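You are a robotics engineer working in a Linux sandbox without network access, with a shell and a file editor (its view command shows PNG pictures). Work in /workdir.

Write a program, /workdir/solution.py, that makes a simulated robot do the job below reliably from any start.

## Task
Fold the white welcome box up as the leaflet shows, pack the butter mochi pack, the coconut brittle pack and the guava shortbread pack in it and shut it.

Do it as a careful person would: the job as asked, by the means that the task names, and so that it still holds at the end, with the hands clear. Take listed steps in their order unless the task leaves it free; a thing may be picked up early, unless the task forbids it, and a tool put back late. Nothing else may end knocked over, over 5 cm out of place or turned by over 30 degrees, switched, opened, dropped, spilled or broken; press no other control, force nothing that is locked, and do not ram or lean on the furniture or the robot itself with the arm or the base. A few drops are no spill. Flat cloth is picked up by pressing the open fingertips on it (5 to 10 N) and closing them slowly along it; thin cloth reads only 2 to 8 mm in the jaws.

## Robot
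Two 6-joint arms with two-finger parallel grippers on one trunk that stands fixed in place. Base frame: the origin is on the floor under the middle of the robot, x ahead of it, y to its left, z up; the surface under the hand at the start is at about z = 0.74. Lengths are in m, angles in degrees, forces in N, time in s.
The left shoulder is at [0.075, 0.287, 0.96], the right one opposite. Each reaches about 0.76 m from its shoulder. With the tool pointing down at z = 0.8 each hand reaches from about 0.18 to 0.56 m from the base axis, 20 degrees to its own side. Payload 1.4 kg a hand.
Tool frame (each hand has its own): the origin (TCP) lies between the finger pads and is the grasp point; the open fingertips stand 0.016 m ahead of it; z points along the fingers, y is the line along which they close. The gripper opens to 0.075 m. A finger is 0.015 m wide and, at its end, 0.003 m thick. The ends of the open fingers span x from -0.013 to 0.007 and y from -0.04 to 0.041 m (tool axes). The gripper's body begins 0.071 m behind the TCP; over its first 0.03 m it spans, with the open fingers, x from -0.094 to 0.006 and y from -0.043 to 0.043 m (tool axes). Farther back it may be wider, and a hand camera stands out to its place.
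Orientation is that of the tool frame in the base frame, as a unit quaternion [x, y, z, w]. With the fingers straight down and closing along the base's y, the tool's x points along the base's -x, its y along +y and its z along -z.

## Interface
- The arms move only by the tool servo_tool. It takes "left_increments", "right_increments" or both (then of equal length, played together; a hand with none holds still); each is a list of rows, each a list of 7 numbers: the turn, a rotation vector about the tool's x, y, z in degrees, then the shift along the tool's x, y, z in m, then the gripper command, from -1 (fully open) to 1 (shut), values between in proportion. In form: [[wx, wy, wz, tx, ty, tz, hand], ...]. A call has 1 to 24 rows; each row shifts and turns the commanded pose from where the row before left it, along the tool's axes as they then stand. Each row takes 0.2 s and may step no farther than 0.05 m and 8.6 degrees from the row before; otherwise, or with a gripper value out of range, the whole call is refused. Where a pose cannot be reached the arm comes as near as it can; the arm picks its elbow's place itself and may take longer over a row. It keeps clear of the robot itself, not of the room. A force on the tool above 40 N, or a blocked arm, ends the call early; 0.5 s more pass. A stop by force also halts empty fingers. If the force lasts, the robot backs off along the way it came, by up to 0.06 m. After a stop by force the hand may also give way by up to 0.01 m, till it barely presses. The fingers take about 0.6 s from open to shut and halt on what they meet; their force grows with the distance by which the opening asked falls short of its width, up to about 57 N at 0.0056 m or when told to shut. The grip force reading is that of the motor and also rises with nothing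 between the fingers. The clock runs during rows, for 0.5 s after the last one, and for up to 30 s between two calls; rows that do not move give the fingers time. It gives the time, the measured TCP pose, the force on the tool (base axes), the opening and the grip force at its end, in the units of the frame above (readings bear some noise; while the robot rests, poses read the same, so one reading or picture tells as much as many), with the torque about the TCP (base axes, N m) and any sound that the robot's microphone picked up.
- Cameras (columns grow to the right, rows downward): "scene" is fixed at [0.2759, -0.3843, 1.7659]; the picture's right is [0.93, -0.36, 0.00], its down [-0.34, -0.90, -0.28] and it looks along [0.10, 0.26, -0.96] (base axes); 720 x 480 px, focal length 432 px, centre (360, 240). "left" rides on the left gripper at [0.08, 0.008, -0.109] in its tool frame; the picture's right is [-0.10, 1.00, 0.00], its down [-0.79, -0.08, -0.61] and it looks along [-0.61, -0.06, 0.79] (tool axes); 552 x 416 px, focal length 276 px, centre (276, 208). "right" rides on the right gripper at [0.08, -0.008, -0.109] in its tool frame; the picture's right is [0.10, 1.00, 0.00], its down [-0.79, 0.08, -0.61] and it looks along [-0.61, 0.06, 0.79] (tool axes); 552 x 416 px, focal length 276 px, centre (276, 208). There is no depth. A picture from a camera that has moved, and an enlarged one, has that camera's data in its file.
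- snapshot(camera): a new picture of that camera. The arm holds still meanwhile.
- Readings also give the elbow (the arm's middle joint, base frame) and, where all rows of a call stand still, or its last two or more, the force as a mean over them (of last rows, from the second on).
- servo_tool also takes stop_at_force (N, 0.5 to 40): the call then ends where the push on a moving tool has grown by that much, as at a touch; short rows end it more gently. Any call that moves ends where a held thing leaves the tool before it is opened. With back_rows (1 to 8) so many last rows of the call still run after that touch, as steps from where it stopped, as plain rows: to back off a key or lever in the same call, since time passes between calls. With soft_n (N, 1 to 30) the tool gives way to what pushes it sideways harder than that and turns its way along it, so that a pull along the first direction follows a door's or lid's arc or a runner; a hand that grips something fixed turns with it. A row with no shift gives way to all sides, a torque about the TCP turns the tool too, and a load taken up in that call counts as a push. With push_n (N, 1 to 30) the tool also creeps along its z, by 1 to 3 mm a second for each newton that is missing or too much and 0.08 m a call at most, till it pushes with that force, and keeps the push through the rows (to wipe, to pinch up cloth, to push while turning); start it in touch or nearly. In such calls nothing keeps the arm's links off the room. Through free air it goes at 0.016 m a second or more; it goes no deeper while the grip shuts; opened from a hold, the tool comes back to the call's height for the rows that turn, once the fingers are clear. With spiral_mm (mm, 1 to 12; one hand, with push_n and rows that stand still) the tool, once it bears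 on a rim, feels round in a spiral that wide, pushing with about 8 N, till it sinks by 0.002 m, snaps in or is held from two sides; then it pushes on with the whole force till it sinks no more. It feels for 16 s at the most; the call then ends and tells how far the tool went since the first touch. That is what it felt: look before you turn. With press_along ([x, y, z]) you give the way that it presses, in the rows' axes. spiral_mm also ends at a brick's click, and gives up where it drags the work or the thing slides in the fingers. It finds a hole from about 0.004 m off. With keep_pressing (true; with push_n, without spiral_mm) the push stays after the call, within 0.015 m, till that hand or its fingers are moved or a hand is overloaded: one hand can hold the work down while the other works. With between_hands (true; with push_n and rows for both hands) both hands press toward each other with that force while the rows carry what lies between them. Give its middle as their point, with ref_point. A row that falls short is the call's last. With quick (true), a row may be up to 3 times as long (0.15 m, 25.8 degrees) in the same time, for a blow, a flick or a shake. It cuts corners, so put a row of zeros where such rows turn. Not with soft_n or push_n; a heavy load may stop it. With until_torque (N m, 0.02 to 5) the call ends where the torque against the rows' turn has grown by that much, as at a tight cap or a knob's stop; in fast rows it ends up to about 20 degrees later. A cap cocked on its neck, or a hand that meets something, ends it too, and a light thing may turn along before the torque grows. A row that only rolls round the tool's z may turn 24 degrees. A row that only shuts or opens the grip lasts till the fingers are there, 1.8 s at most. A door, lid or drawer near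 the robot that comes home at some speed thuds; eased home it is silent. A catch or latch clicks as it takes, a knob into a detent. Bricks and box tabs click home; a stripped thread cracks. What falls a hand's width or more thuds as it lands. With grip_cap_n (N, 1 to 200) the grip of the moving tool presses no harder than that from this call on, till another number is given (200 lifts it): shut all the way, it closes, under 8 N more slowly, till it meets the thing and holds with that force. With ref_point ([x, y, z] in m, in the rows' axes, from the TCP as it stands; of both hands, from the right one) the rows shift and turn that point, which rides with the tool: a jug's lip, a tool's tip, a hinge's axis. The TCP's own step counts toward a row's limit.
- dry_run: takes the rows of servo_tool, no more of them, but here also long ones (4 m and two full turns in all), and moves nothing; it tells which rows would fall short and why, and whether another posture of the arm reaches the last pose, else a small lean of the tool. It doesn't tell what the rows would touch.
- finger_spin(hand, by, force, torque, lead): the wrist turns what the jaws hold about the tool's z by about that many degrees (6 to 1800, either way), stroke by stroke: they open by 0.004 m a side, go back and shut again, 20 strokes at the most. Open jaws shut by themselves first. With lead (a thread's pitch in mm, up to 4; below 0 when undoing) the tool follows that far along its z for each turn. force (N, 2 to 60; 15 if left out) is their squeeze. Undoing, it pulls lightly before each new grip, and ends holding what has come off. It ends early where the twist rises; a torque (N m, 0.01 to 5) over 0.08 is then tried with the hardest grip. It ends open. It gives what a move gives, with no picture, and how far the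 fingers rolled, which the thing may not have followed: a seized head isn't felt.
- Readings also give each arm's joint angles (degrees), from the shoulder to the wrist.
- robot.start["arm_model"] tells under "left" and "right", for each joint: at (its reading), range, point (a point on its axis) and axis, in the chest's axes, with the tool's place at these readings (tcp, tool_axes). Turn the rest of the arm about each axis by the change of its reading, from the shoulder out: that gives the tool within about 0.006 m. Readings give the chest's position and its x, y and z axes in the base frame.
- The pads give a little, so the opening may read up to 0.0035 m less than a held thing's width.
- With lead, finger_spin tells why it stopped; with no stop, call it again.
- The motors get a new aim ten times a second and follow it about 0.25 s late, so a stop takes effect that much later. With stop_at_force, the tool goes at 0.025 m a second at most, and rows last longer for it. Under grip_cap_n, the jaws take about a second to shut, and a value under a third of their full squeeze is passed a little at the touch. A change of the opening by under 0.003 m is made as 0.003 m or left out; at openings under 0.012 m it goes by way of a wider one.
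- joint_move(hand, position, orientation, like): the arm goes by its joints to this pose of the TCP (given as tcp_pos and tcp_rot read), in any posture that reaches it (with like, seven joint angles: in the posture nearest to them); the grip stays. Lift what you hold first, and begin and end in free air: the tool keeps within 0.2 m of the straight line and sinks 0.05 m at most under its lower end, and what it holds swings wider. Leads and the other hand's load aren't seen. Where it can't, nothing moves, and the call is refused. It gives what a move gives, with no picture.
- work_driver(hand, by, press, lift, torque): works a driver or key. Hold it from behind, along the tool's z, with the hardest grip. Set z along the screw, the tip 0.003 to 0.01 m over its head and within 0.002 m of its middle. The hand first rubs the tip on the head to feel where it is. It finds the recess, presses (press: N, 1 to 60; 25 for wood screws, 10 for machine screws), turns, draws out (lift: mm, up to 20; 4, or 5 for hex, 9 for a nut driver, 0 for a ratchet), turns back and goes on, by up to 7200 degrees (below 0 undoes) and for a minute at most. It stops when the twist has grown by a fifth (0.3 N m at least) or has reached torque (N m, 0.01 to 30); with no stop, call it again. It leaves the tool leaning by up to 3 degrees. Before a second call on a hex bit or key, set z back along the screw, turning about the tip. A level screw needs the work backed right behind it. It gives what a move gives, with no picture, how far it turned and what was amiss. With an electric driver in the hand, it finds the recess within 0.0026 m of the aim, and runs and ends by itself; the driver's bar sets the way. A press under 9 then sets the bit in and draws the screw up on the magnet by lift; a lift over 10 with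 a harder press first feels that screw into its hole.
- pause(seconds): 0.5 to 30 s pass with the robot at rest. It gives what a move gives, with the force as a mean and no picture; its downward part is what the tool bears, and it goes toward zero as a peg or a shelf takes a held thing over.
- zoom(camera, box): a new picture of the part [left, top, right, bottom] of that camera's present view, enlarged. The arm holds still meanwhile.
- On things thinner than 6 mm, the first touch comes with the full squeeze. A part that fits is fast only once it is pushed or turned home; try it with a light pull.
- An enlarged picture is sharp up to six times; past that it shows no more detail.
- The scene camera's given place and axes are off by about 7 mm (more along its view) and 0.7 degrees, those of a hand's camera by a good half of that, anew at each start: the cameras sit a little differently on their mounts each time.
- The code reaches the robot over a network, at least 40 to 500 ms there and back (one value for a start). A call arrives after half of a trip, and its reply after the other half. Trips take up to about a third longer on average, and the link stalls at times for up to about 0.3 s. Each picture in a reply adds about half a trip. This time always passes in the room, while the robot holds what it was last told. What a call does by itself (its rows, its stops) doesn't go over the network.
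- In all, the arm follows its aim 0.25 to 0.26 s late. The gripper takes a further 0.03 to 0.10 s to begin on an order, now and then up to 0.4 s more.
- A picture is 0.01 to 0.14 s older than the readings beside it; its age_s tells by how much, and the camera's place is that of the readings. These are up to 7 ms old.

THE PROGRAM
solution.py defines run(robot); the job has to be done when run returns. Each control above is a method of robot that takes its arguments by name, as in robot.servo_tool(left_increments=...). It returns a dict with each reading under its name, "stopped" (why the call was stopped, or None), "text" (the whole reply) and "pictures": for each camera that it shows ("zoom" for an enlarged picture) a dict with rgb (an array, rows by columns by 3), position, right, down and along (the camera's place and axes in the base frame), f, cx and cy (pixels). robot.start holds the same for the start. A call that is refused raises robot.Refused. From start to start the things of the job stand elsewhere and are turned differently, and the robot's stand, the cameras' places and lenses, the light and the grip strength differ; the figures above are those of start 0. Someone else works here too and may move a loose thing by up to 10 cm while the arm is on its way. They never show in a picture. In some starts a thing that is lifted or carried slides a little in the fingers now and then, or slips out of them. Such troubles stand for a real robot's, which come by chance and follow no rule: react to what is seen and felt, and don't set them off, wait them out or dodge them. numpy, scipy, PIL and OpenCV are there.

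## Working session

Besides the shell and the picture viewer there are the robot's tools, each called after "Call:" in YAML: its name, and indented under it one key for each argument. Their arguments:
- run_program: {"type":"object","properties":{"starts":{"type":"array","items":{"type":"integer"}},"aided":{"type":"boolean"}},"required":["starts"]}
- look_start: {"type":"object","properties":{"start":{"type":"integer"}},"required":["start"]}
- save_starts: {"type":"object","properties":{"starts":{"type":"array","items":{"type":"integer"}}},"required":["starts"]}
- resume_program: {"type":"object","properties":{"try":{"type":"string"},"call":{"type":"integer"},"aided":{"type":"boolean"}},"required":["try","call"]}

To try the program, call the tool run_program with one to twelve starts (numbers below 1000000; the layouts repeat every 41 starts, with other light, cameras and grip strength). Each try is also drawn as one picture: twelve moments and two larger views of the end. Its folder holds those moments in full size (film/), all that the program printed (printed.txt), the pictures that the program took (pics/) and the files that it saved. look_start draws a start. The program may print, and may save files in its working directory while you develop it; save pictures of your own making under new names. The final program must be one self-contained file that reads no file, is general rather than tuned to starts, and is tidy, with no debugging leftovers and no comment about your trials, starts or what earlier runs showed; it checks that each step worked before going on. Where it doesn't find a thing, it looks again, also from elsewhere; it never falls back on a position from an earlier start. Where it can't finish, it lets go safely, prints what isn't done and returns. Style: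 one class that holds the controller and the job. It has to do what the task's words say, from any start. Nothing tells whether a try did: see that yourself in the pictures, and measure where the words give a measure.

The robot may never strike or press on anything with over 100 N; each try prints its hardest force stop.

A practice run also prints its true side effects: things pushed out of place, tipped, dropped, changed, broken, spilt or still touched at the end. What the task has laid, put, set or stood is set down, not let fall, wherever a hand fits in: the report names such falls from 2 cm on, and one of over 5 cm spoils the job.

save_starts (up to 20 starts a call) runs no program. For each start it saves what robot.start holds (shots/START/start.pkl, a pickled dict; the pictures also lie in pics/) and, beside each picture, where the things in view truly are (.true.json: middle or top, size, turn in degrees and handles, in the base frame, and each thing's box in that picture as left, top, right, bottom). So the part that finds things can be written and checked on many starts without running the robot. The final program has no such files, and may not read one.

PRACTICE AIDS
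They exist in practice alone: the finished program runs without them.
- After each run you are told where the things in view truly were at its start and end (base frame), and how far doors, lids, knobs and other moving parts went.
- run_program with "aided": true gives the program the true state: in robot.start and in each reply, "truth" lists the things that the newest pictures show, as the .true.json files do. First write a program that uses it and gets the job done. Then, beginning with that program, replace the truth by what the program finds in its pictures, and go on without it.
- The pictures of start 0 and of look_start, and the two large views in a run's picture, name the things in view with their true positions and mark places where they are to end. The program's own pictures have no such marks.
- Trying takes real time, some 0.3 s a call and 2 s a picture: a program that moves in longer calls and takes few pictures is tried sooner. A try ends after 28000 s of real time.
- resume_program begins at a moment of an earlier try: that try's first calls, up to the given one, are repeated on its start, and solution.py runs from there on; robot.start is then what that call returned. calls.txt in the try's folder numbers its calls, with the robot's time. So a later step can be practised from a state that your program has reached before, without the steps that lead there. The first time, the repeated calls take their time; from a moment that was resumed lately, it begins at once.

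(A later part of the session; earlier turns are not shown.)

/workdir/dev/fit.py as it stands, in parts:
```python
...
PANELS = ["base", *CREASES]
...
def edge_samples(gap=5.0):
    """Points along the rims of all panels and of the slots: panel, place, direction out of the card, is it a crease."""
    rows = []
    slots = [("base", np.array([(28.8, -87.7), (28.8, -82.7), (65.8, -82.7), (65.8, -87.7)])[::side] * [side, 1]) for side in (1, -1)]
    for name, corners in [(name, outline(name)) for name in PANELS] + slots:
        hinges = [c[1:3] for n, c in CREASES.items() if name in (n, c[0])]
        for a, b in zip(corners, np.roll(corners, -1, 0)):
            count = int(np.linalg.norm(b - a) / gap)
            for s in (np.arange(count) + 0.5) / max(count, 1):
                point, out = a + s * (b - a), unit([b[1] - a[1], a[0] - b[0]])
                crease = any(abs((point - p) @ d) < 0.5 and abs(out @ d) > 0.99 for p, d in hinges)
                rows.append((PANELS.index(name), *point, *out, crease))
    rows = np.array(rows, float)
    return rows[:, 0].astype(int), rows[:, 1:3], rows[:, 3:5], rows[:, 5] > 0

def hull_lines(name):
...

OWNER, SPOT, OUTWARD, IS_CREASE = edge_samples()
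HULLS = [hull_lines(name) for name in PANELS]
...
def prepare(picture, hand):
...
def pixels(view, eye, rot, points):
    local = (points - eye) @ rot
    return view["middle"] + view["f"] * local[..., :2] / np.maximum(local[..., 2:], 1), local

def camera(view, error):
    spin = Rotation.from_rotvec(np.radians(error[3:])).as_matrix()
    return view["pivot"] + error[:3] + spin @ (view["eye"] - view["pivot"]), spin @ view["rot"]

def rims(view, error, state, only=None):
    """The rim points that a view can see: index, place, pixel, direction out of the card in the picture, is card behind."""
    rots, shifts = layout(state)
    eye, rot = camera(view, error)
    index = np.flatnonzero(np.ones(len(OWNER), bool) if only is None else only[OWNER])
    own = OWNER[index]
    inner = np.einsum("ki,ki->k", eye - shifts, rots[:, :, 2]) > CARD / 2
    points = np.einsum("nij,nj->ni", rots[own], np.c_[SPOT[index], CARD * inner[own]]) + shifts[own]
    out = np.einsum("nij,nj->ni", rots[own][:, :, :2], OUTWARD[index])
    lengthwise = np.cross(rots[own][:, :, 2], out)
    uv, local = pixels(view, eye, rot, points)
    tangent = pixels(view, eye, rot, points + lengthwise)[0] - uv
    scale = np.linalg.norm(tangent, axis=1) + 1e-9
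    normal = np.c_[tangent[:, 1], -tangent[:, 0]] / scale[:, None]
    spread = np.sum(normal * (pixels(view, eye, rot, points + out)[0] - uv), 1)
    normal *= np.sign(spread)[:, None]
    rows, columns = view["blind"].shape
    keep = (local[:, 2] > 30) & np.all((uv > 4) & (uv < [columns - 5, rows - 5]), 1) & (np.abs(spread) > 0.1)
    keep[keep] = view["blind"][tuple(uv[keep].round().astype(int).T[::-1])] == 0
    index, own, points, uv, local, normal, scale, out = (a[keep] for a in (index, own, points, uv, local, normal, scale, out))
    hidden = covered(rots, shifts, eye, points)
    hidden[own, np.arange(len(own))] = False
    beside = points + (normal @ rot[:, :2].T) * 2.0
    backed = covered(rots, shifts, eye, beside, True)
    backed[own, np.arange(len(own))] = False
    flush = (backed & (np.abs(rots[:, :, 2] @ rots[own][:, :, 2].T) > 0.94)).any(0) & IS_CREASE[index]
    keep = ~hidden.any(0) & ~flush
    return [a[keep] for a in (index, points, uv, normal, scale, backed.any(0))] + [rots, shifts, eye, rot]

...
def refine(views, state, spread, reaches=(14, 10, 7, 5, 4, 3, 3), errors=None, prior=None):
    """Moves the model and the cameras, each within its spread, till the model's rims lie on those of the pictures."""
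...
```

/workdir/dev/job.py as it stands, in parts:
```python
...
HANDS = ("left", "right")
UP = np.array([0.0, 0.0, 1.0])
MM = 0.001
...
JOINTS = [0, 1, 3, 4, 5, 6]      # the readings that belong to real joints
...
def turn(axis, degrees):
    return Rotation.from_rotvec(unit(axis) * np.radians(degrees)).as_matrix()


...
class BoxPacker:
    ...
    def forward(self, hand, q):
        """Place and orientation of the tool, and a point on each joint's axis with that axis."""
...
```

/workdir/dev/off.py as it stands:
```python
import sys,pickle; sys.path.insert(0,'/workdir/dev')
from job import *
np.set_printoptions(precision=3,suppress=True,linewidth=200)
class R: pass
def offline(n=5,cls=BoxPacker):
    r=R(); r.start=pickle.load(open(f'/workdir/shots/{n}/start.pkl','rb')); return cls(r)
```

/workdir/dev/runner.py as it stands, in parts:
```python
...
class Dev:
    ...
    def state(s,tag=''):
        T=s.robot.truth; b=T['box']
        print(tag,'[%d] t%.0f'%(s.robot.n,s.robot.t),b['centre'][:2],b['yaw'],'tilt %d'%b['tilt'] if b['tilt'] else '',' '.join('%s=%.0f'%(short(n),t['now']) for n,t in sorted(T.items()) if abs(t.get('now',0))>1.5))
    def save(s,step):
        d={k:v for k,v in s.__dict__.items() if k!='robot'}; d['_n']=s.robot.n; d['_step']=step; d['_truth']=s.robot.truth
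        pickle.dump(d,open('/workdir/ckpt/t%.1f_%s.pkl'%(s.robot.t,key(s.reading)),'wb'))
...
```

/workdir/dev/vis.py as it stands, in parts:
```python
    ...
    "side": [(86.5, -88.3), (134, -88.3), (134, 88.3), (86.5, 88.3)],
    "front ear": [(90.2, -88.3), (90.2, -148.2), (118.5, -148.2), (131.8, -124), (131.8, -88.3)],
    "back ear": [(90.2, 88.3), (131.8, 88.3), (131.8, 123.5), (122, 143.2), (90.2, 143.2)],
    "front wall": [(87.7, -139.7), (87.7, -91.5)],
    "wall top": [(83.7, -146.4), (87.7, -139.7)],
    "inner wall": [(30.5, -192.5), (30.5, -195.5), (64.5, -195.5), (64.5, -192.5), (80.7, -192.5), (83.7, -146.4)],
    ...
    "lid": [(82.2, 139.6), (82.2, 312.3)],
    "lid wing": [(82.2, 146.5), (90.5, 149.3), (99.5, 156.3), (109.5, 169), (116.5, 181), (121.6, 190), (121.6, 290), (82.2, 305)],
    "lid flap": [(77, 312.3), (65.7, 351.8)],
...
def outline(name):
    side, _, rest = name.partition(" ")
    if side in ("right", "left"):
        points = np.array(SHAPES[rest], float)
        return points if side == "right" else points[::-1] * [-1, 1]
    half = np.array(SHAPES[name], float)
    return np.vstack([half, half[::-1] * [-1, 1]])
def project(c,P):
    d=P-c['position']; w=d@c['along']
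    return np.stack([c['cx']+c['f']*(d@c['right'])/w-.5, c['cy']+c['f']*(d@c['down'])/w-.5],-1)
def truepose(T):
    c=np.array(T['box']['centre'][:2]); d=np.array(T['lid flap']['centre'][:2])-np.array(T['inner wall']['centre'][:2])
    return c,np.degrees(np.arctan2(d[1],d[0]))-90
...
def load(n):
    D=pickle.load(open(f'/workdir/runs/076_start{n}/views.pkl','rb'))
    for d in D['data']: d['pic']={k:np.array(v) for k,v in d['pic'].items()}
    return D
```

View /workdir/pics/t.png

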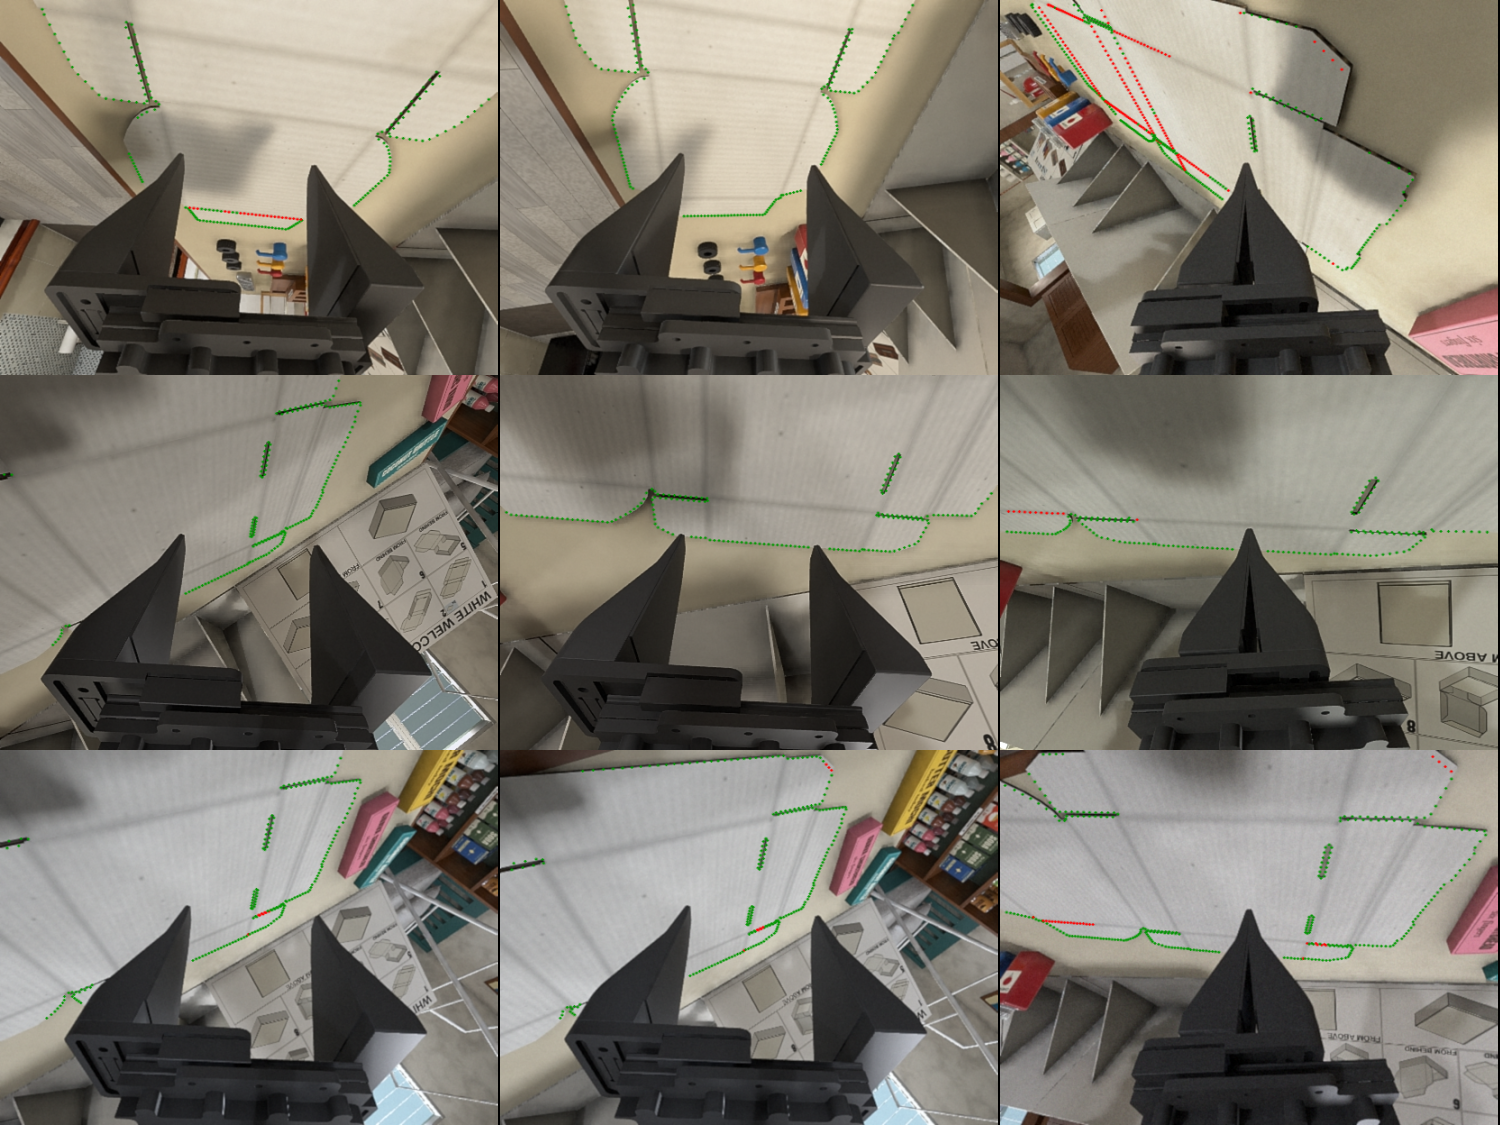

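```bash
cd /workdir; python3 - <<'E'
s=open('dev/fit.py').read()
s=s.replace('''        hinges = [c[1:3] for n, c in CREASES.items() if name in (n, c[0])]
''','''        hinges = [(k, *c[1:3]) for k, (n, c) in enumerate(CREASES.items()) if name in (n, c[0])]
''')
s=s.replace('''                crease = any(abs((point - p) @ d) < 0.5 and abs(out @ d) > 0.99 for p, d in hinges)
''','''                crease = max([-1] + [k for k, p, d in hinges if abs((point - p) @ d) < 0.5 and abs(out @ d) > 0.99])
''')
s=s.replace("rows[:, 5] > 0\n","rows[:, 5].astype(int)\n").replace("OUTWARD, IS_CREASE =","OUTWARD, CREASE_AT =")
s=s.replace('''    flush = (backed & (np.abs(rots[:, :, 2] @ rots[own][:, :, 2].T) > 0.94)).any(0) & IS_CREASE[index]
    keep = ~hidden.any(0) & ~flush
''','''    keep = ~hidden.any(0)
''')
s=s.replace('''    index = np.flatnonzero(np.ones(len(OWNER), bool) if only is None else only[OWNER])
''','''    bent = np.r_[state[3:] > 35, True]
    index = np.flatnonzero(bent[CREASE_AT] & (True if only is None else only[OWNER]))
''')
open('dev/fit.py','w').write(s)
E
cat > dev/t_outline.py <<'E'
import sys,time; sys.path.insert(0,'/workdir/dev')
from fit import *
np.set_printoptions(precision=1,suppress=True,linewidth=200)
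S=4; xs=np.arange(-140,140,1/S); ys=np.arange(-205,360,1/S); X,Y=np.meshgrid(xs,ys,indexing='ij')
acc=np.zeros(X.shape+(3,)); W=np.zeros(X.shape); out={}
for n in (5,6,2):
    D=load(n); c,yaw=truepose(D['truth']); st=np.r_[c/MM,yaw,np.zeros(14)]; out[n]=[]
    for k,d in enumerate(D['data']):
        if k<2: continue
        h=d['cam']; v=prepare(d['pic'],True); v['pivot']=np.array(d['reading'][h+'_tcp_pos'])/MM; v['spread']=[8,8,8,3,3,3]
        x,e,info,q=refine([v],st,np.full(17,1e-3),reaches=(24,18,14,10,7,5,4,3,3))
        out[n].append((h,d['reading'],e[0],info[17:,17:]-np.diag(1/np.array(v['spread'])**2),q[0][1].mean()))
        if q[0][1].mean()<0.8: print(n,k,q[0][1].mean()); continue
        eye,rot=camera(v,e[0]); P=np.stack([X,Y,0*X+3],-1)@turn(UP,yaw).T+np.r_[st[:2],740]
        uv,loc=pixels(v,eye,rot,P); u=uv.astype('f4')
        im=cv2.remap(np.log(d['pic']['rgb'].astype('f4')+6),u[...,0],u[...,1],cv2.INTER_LINEAR)
        ok=(cv2.remap(v['blind'],u[...,0],u[...,1],cv2.INTER_NEAREST,borderValue=1)==0)&(loc[...,2]>30)
        ref=np.median(im[ok&(abs(X)<80)&(Y>-180)&(Y<300)],0)
        w=ok*((eye[2]-743)/np.linalg.norm(P-eye,axis=-1)/np.maximum(loc[...,2],30)**2*1e4)**3
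        acc+=(im-ref)*w[...,None]; W+=w
pickle.dump(out,open('/workdir/dev/errs.pkl','wb'))
m=acc/np.maximum(W,1e-12)[...,None]
b=m[...,2]-m[...,:2].mean(-1); g=np.clip(200+b*900+np.minimum(m.mean(-1)+0.25,0)*400,0,255).astype('u1')
im=cv2.cvtColor(g,cv2.COLOR_GRAY2BGR)
for nme in PANELS:
    o=(outline(nme)[:,::-1]+[205,140])*S
    for p in o: cv2.circle(im,tuple(p.round().astype(int).tolist()),2,(0,0,255),-1)
for y in range(-200,360,10):
    for x in range(-140,141,10): im[min((x+140)*S,im.shape[0]-1),(y+205)*S]=(255,0,0)
cv2.imwrite('/workdir/pics/outline.png',im); np.save('/workdir/dev/mosaic.npy',g)
cv2.imwrite('/workdir/pics/t.png',np.vstack([im[160*S:,:280*S][:, :1120],im[160*S:,280*S:560*S],im[:120*S,280*S:560*S][::-1]]))
E
python3 dev/t_outline.py
```

```text
(no output)
```

View /workdir/pics/t.png

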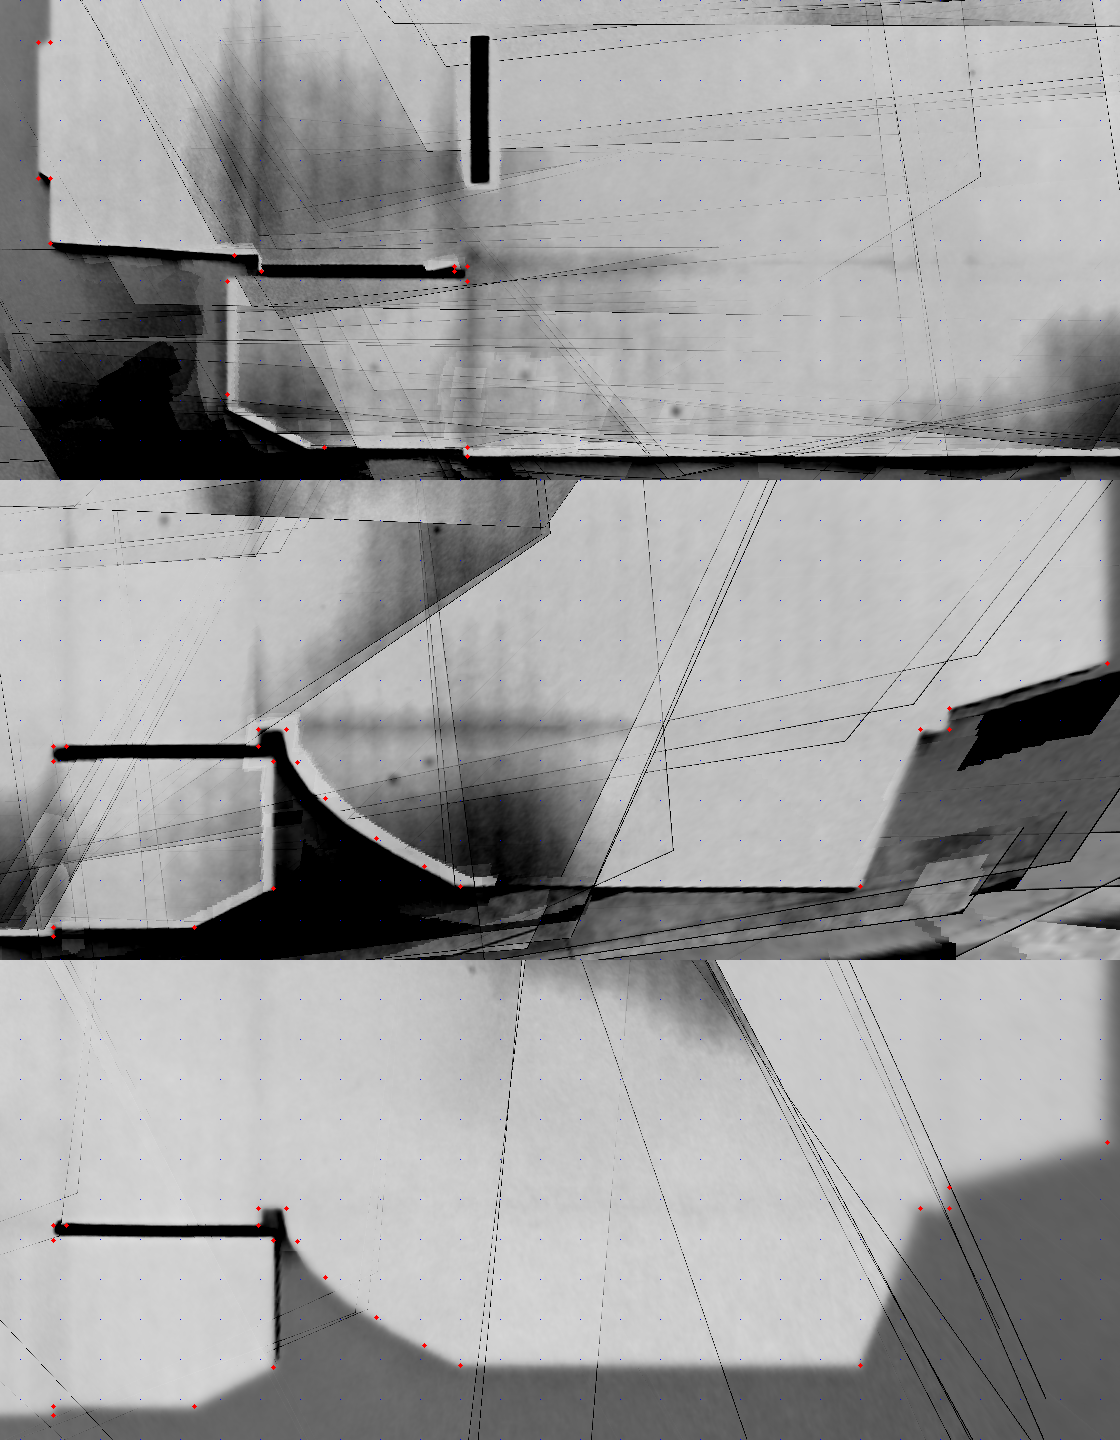

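```bash
cd /workdir; python3 - <<'E'
s=open('dev/vis.py').read()
s=s.replace('[(90.2, -88.3), (90.2, -148.2), (118.5, -148.2), (131.8, -124), (131.8, -88.3)]','[(89.5, -88.3), (89.5, -148.2), (122, -148.2), (131.8, -128.5), (131.8, -88.3)]')
s=s.replace('[(90.2, 88.3), (131.8, 88.3), (131.8, 123.5), (122, 143.2), (90.2, 143.2)]','[(89.5, 88.3), (131.8, 88.3), (131.8, 123.5), (122, 143.2), (89.5, 143.2)]')
s=s.replace('[(87.7, -139.7), (87.7, -91.5)]','[(86.5, -139.7), (86.5, -91.5)]').replace('[(83.7, -146.4), (87.7, -139.7)]','[(83.7, -146.4), (83.7, -139.7)]')
s=s.replace('(82.2, 146.5), (90.5, 149.3), (99.5, 156.3), (109.5, 169), (116.5, 181), (121.6, 190)','(82.2, 145.5), (90.5, 148), (99.5, 155.2), (109.5, 167.7), (121.6, 190)')
open('dev/vis.py','w').write(s)
E
python3 dev/t_outline.py
cat > dev/t_kin.py <<'E'
import sys; sys.path.insert(0,'/workdir/dev')
from fit import *
from off import *
np.set_printoptions(precision=2,suppress=True,linewidth=200)
E=pickle.load(open('/workdir/dev/errs.pkl','rb'))
for n in (5,6,2):
    r=R(); r.start=load(n)['start']; j=BoxPacker(r)
    for hand in HANDS:
        rows=[e for e in E[n] if e[0]==hand]
        for mode in ('off','off+mount','off+mount+grav','off+mount+grav+sign'):
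            A=[];B=[];L=[]
            for h,rd,e,info,qq in rows:
                q=np.radians(np.array(rd[h+'_joint angles'])[JOINTS]); p,rot,pts,ax=j.forward(h,q)
                J=np.vstack([np.radians(np.cross(ax,(p-pts)/MM)).T,ax.T])
                cam=rot@np.array([80,0,-109.])
                M=np.zeros((6,6)); M[:3,:3]=rot; M[3:,3:]=rot; M[:3,3:]=np.radians(np.cross(rot.T,-cam)).T
                ms=[(pts[1]+pts[2])/2,pts[2],(pts[2]+pts[3])/2,pts[3],pts[4],p-rot[:,2]*0.1]; mm=[1,0.5,0.8,0.4,0.4,0.8]; first=[1,2,2,3,4,5]
                tau=np.array([sum(m*9.8*np.cross(c-pts[k],-UP)@ax[k] for c,m,f in zip(ms,mm,first) if f>=k) for k in range(6)])
                cols=[J]+([M] if 'mount' in mode else [])+([J*tau] if 'grav' in mode else [])+([J*np.tanh(tau/0.1)] if 'sign' in mode else [])
                A.append(np.hstack(cols)); B.append(e); L.append(np.linalg.inv(np.linalg.inv(info+1e-6*np.eye(6))+np.diag([.3,.3,.3,.05,.05,.05])**2))
            pr=np.r_[[3]*6,[3,3,3,.4,.4,.4],[.1,.1,.1,1,1,1],[.2]*6][:A[0].shape[1]]
            H=sum(a.T@l@a for a,l in zip(A,L))+np.diag(1/pr**2); x=np.linalg.solve(H,sum(a.T@l@b for a,l,b in zip(A,L,B)))
            res=np.array([b-a@x for a,b in zip(A,B)]); chi=np.mean([r@l@r for r,l in zip(res,L)])/6
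            print(n,hand[0],'chi %.1f'%chi,np.sqrt((res**2).mean(0)),'|',x if mode in('off+mount','off+mount+grav') else '')
E
python3 dev/t_kin.py
```

```text
5 l chi 4.9 [1.22 0.75 1.03 0.16 0.22 0.23] | 
5 l chi 3.1 [0.96 0.87 0.86 0.09 0.17 0.17] | [ 0.03  0.64 -0.73  1.45 -0.15 -2.07 -1.41  1.02  1.5  -1.48 -0.32 -0.  ]
5 l chi 2.5 [0.93 0.84 0.65 0.07 0.18 0.17] | [ 0.05  0.82 -1.71  1.18  0.54 -1.98 -0.9   0.91  1.78 -0.6   0.29  0.    0.   -0.04  0.22  0.71  1.31  0.56]
5 l chi 2.5 [0.93 0.84 0.65 0.07 0.18 0.17] | 
5 r chi 6.9 [0.92 1.62 1.19 0.36 0.34 0.21] | 
5 r chi 3.4 [0.79 1.48 0.91 0.28 0.29 0.17] | [ 0.52  0.17 -0.03 -0.26  0.82 -2.    1.09  0.39 -3.18  0.26  0.23 -0.05]
5 r chi 2.8 [0.51 1.4  0.73 0.26 0.17 0.17] | [ 0.52 -0.13 -1.01 -0.48  0.83 -2.02  0.9   0.47 -2.41  0.27  0.37 -0.05  0.   -0.    0.28  0.05  0.27 -0.61]
5 r chi 2.4 [0.5  1.31 0.71 0.23 0.17 0.16] | 
6 l chi 3.9 [1.14 0.91 1.68 0.23 0.17 0.16] | 
6 l chi 2.1 [0.6  0.68 1.15 0.11 0.17 0.14] | [-0.44  0.85 -0.47  0.3  -0.64  1.97 -0.95 -1.25 -1.23 -0.96 -0.68  0.01]
6 l chi 1.2 [0.67 0.5  0.84 0.05 0.13 0.13] | [-0.44 -0.58 -0.05 -0.03 -0.94  1.98 -2.85 -1.    0.7  -0.99 -0.56  0.    0.    0.06  0.1   0.13  1.02 -0.16]
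6 l chi 1.2 [0.68 0.49 0.84 0.05 0.13 0.13] | 
6 r chi 10.2 [2.13 1.17 1.25 0.24 0.55 0.18] | 
6 r chi 3.0 [1.51 1.4  1.04 0.33 0.42 0.17] | [-0.26 -0.03  0.61 -1.36 -0.93 -0.32  3.54  0.01  0.04  0.43  0.01 -0.01]
6 r chi 1.4 [0.93 1.13 0.69 0.25 0.3  0.14] | [-0.22 -1.33  0.87 -1.73 -0.92 -0.28  2.2   0.19  0.46  0.54  0.42 -0.01  0.    0.07  0.09  0.15  0.53  0.3 ]
6 r chi 1.3 [0.88 1.14 0.68 0.22 0.29 0.14] | 
2 l chi 3.9 [1.43 0.96 0.76 0.15 0.29 0.2 ] | 
2 l chi 2.1 [0.71 0.78 0.9  0.13 0.14 0.2 ] | [-0.9   0.26 -0.1  -0.71 -2.39  1.48  4.34  1.07 -1.96 -0.27 -0.09 -0.07]
2 l chi 1.5 [0.76 0.67 0.74 0.08 0.15 0.19] | [-0.86 -0.58 -0.25 -0.98 -2.59  1.51  3.01  1.34 -1.03 -0.33 -0.09 -0.08  0.    0.04  0.17 -0.04  0.57  0.01]
2 l chi 1.5 [0.76 0.67 0.74 0.08 0.15 0.19] | 
2 r chi 16.8 [2.98 2.6  2.19 0.35 0.21 0.17] | 
2 r chi 2.7 [1.18 1.3  0.72 0.25 0.35 0.13] | [-0.23 -0.02  0.3  -1.   -0.9  -0.89  3.34 -3.04 -5.84 -0.03  0.18  0.1 ]
2 r chi 1.6 [0.76 1.22 0.61 0.2  0.24 0.12] | [-0.28 -1.47  0.37 -1.17 -0.97 -0.93  3.1  -2.73 -3.3   0.08  0.41  0.09  0.    0.08  0.09  0.41  0.47 -0.03]
2 r chi 1.5 [0.75 1.18 0.61 0.19 0.23 0.11] | 
```

```bash
cd /workdir; cat > dev/t_tips.py <<'E'
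import sys; sys.path.insert(0,'/workdir/dev')
from fit import *
np.set_printoptions(precision=1,suppress=True,linewidth=200)
ims=[]
for n in (5,6,2):
    D=load(n)
    for k in (2,19):
        d=D['data'][k]; h=d['cam']; c=d['pic']; rd=d['reading']
        p=np.array(rd[h+'_tcp_pos']); rot=Rotation.from_quat(rd[h+'_tcp_rot']).as_matrix(); w=rd[h+'_grip_width']
        print(w,rot.T@(c['position']-p)/MM)
        for s in (-1,1):
            u=project(c,p+rot@[0,s*w/2,0.016]); x,y=u.round().astype(int)
            im=cv2.resize(c['rgb'][y-25:y+35,x-30:x+30,::-1],None,fx=4,fy=4,interpolation=cv2.INTER_CUBIC)
            for q in ([0.007,s*w/2,0.016],[0,s*w/2,0.016],[-0.008,s*w/2,0.016],[0.007,s*w/2,0.0],[0.007,s*(w/2+.003),0.016]):
                v=(project(c,p+rot@q)-[x-30,y-25]+.5)*4; cv2.circle(im,tuple(v.astype(int).tolist()),2,(0,0,255),-1)
            ims.append(im)
cv2.imwrite('/workdir/pics/t.png',np.vstack([np.hstack(ims[i:i+4]) for i in (0,4,8)]))
E
python3 dev/t_tips.py
```

```text
0.0749 [  79.4   -7.2 -107.7]
0.0749 [  80.6    7.6 -108.7]
0.0751 [  79.5   -7.8 -108. ]
0.0751 [  79.8    7.2 -108.7]
0.0749 [  80.8   -9.3 -109.6]
0.0749 [  81.     7.6 -108.9]
```

View /workdir/pics/t.png

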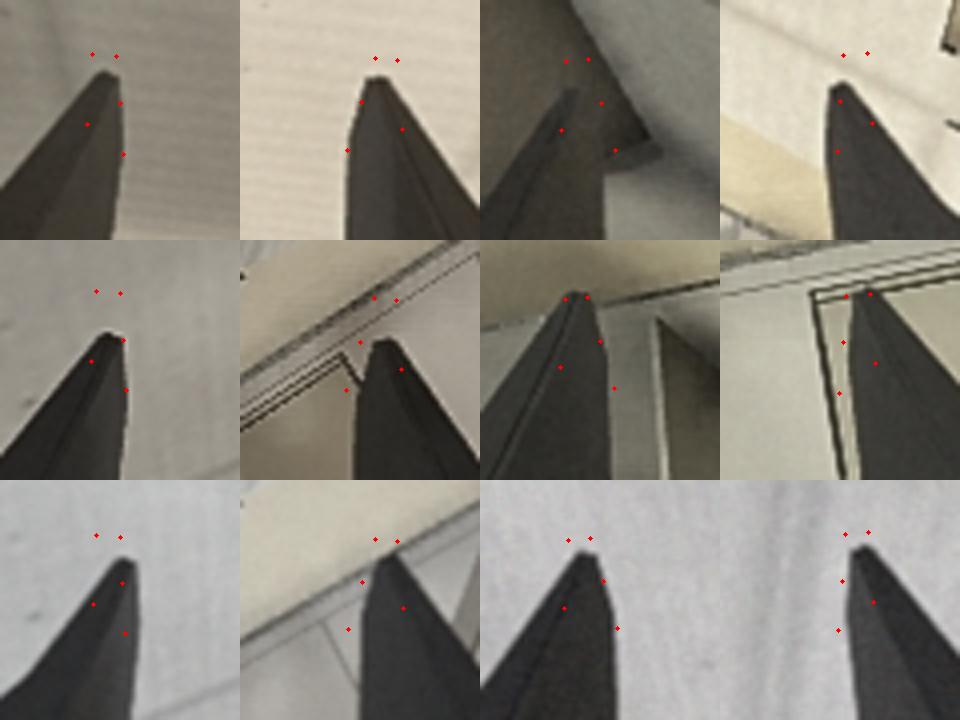

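```bash
cd /workdir; cat > dev/t_tips.py <<'E'
import sys; sys.path.insert(0,'/workdir/dev')
from fit import *
np.set_printoptions(precision=1,suppress=True,linewidth=200)
def finger_tip(grey, near):
    x, y = np.round(near).astype(int)
    patch = cv2.resize(grey[y - 20:y + 26, x - 22:x + 23], None, fx=4, fy=4, interpolation=cv2.INTER_CUBIC)
    dark, light = np.percentile(patch[-16:], 10), np.median(patch[:80])
    _, label = cv2.connectedComponents((patch < (dark + light) / 2).astype(np.uint8))
    rows, columns = np.nonzero(label == np.bincount(label[-1], label[-1] > 0).argmax())
    top = rows < rows.min() + 14
    return np.array([x - 22 + (columns[top].mean() - 1.5) / 4, y - 20 + (rows.min() - 2) / 4]), light/dark, rows.min()
out=[]
for n in range(20):
    st=pickle.load(open(f'/workdir/shots/{n}/start.pkl','rb'))
    for h in HANDS:
        c={k:np.array(v) for k,v in st['pictures'][h].items()}; p=np.array(st[h+'_tcp_pos']); rot=Rotation.from_quat(st[h+'_tcp_rot']).as_matrix()
        g=c['rgb'].astype('f4').mean(2); r=[]
        for s in (-1,1):
            u=project(c,p+rot@[0.004,s*0.039,0.016]); t,q,m=finger_tip(g,u); r+=[*(t-u),q if m>4 else 0]
        if min(r[2],r[5])>1.8: out.append((h=='left',r[0],r[1],r[3],r[4],*(rot.T@(c['position']-p)/MM),c['f']))
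out=np.array(out); print(len(out))
for h in (0,1):
    o=out[out[:,0]==h]; print(len(o),o.mean(0),o.std(0))
print(np.c_[out[:,1]+out[:,3],out[:,2]+out[:,4],2*(out[:,3]-out[:,1]),2*(out[:,4]-out[:,2])].T/2)
E
python3 dev/t_tips.py
```

```text
37
20 [   0.     0.    -3.5    2.6   -3.1   80.    -8.1 -108.5  275.9] [0.  4.9 6.3 6.6 6.  0.9 1.1 0.4 0. ]
17 [   1.    -1.7   -1.7   -0.2   -2.2   80.2    7.8 -108.9  275.9] [0.  5.2 2.6 5.4 2.9 0.6 0.6 0.2 0. ]
[[  2.7  12.9  -4.5  -0.4   1.5   3.1   1.1  -8.1  -0.3   5.8  -3.5  -3.8   1.2  -3.4   0.1   0.7  -1.2  -5.9  -2.7   5.    6.4  -6.6   2.8  -2.1   5.3   3.8   5.3  -8.1  -2.    4.5  -5.1   5.6
   -8.7  -4.3   7.5   8.5  -3.2]
 [ -3.5  -0.9   0.1  -9.5  -2.2  -0.7  -4.2  -3.2  -6.5  -2.1   2.1  -1.1   6.6  -1.3 -10.8  -1.5  -9.4  -5.7  -1.4  -0.2   5.2   2.4 -12.7  -0.4  -0.1  -4.1   3.8   0.3   5.2   1.3  -1.6   0.4
   -5.6 -12.6  -3.9  -8.9 -12.1]
 [  4.1  10.6  -5.   -1.    2.4  -1.8  -2.5   1.1   0.4  12.9  -0.7   0.4   2.1   8.7   7.    4.    6.2  11.4   5.4  -2.3   2.3  -0.1   2.6  -4.   -7.7   9.9  -2.2  -0.7  -0.2   4.4   6.5   5.6
   -1.2  -0.7  -3.   10.2  -8.1]
 [ -0.4  -0.4   0.6   1.   -1.1  -1.5  -0.5   0.6  -1.3   1.3   0.4   1.    0.1  -1.2   0.4   1.6   1.5  -1.    1.2  -1.2   0.7  -0.1   0.8   0.5   0.2  -1.9   0.1  -0.6  -0.9  -1.1   0.8   0.5
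   -0.8  -0.    0.2   1.7  -0.2]]
```

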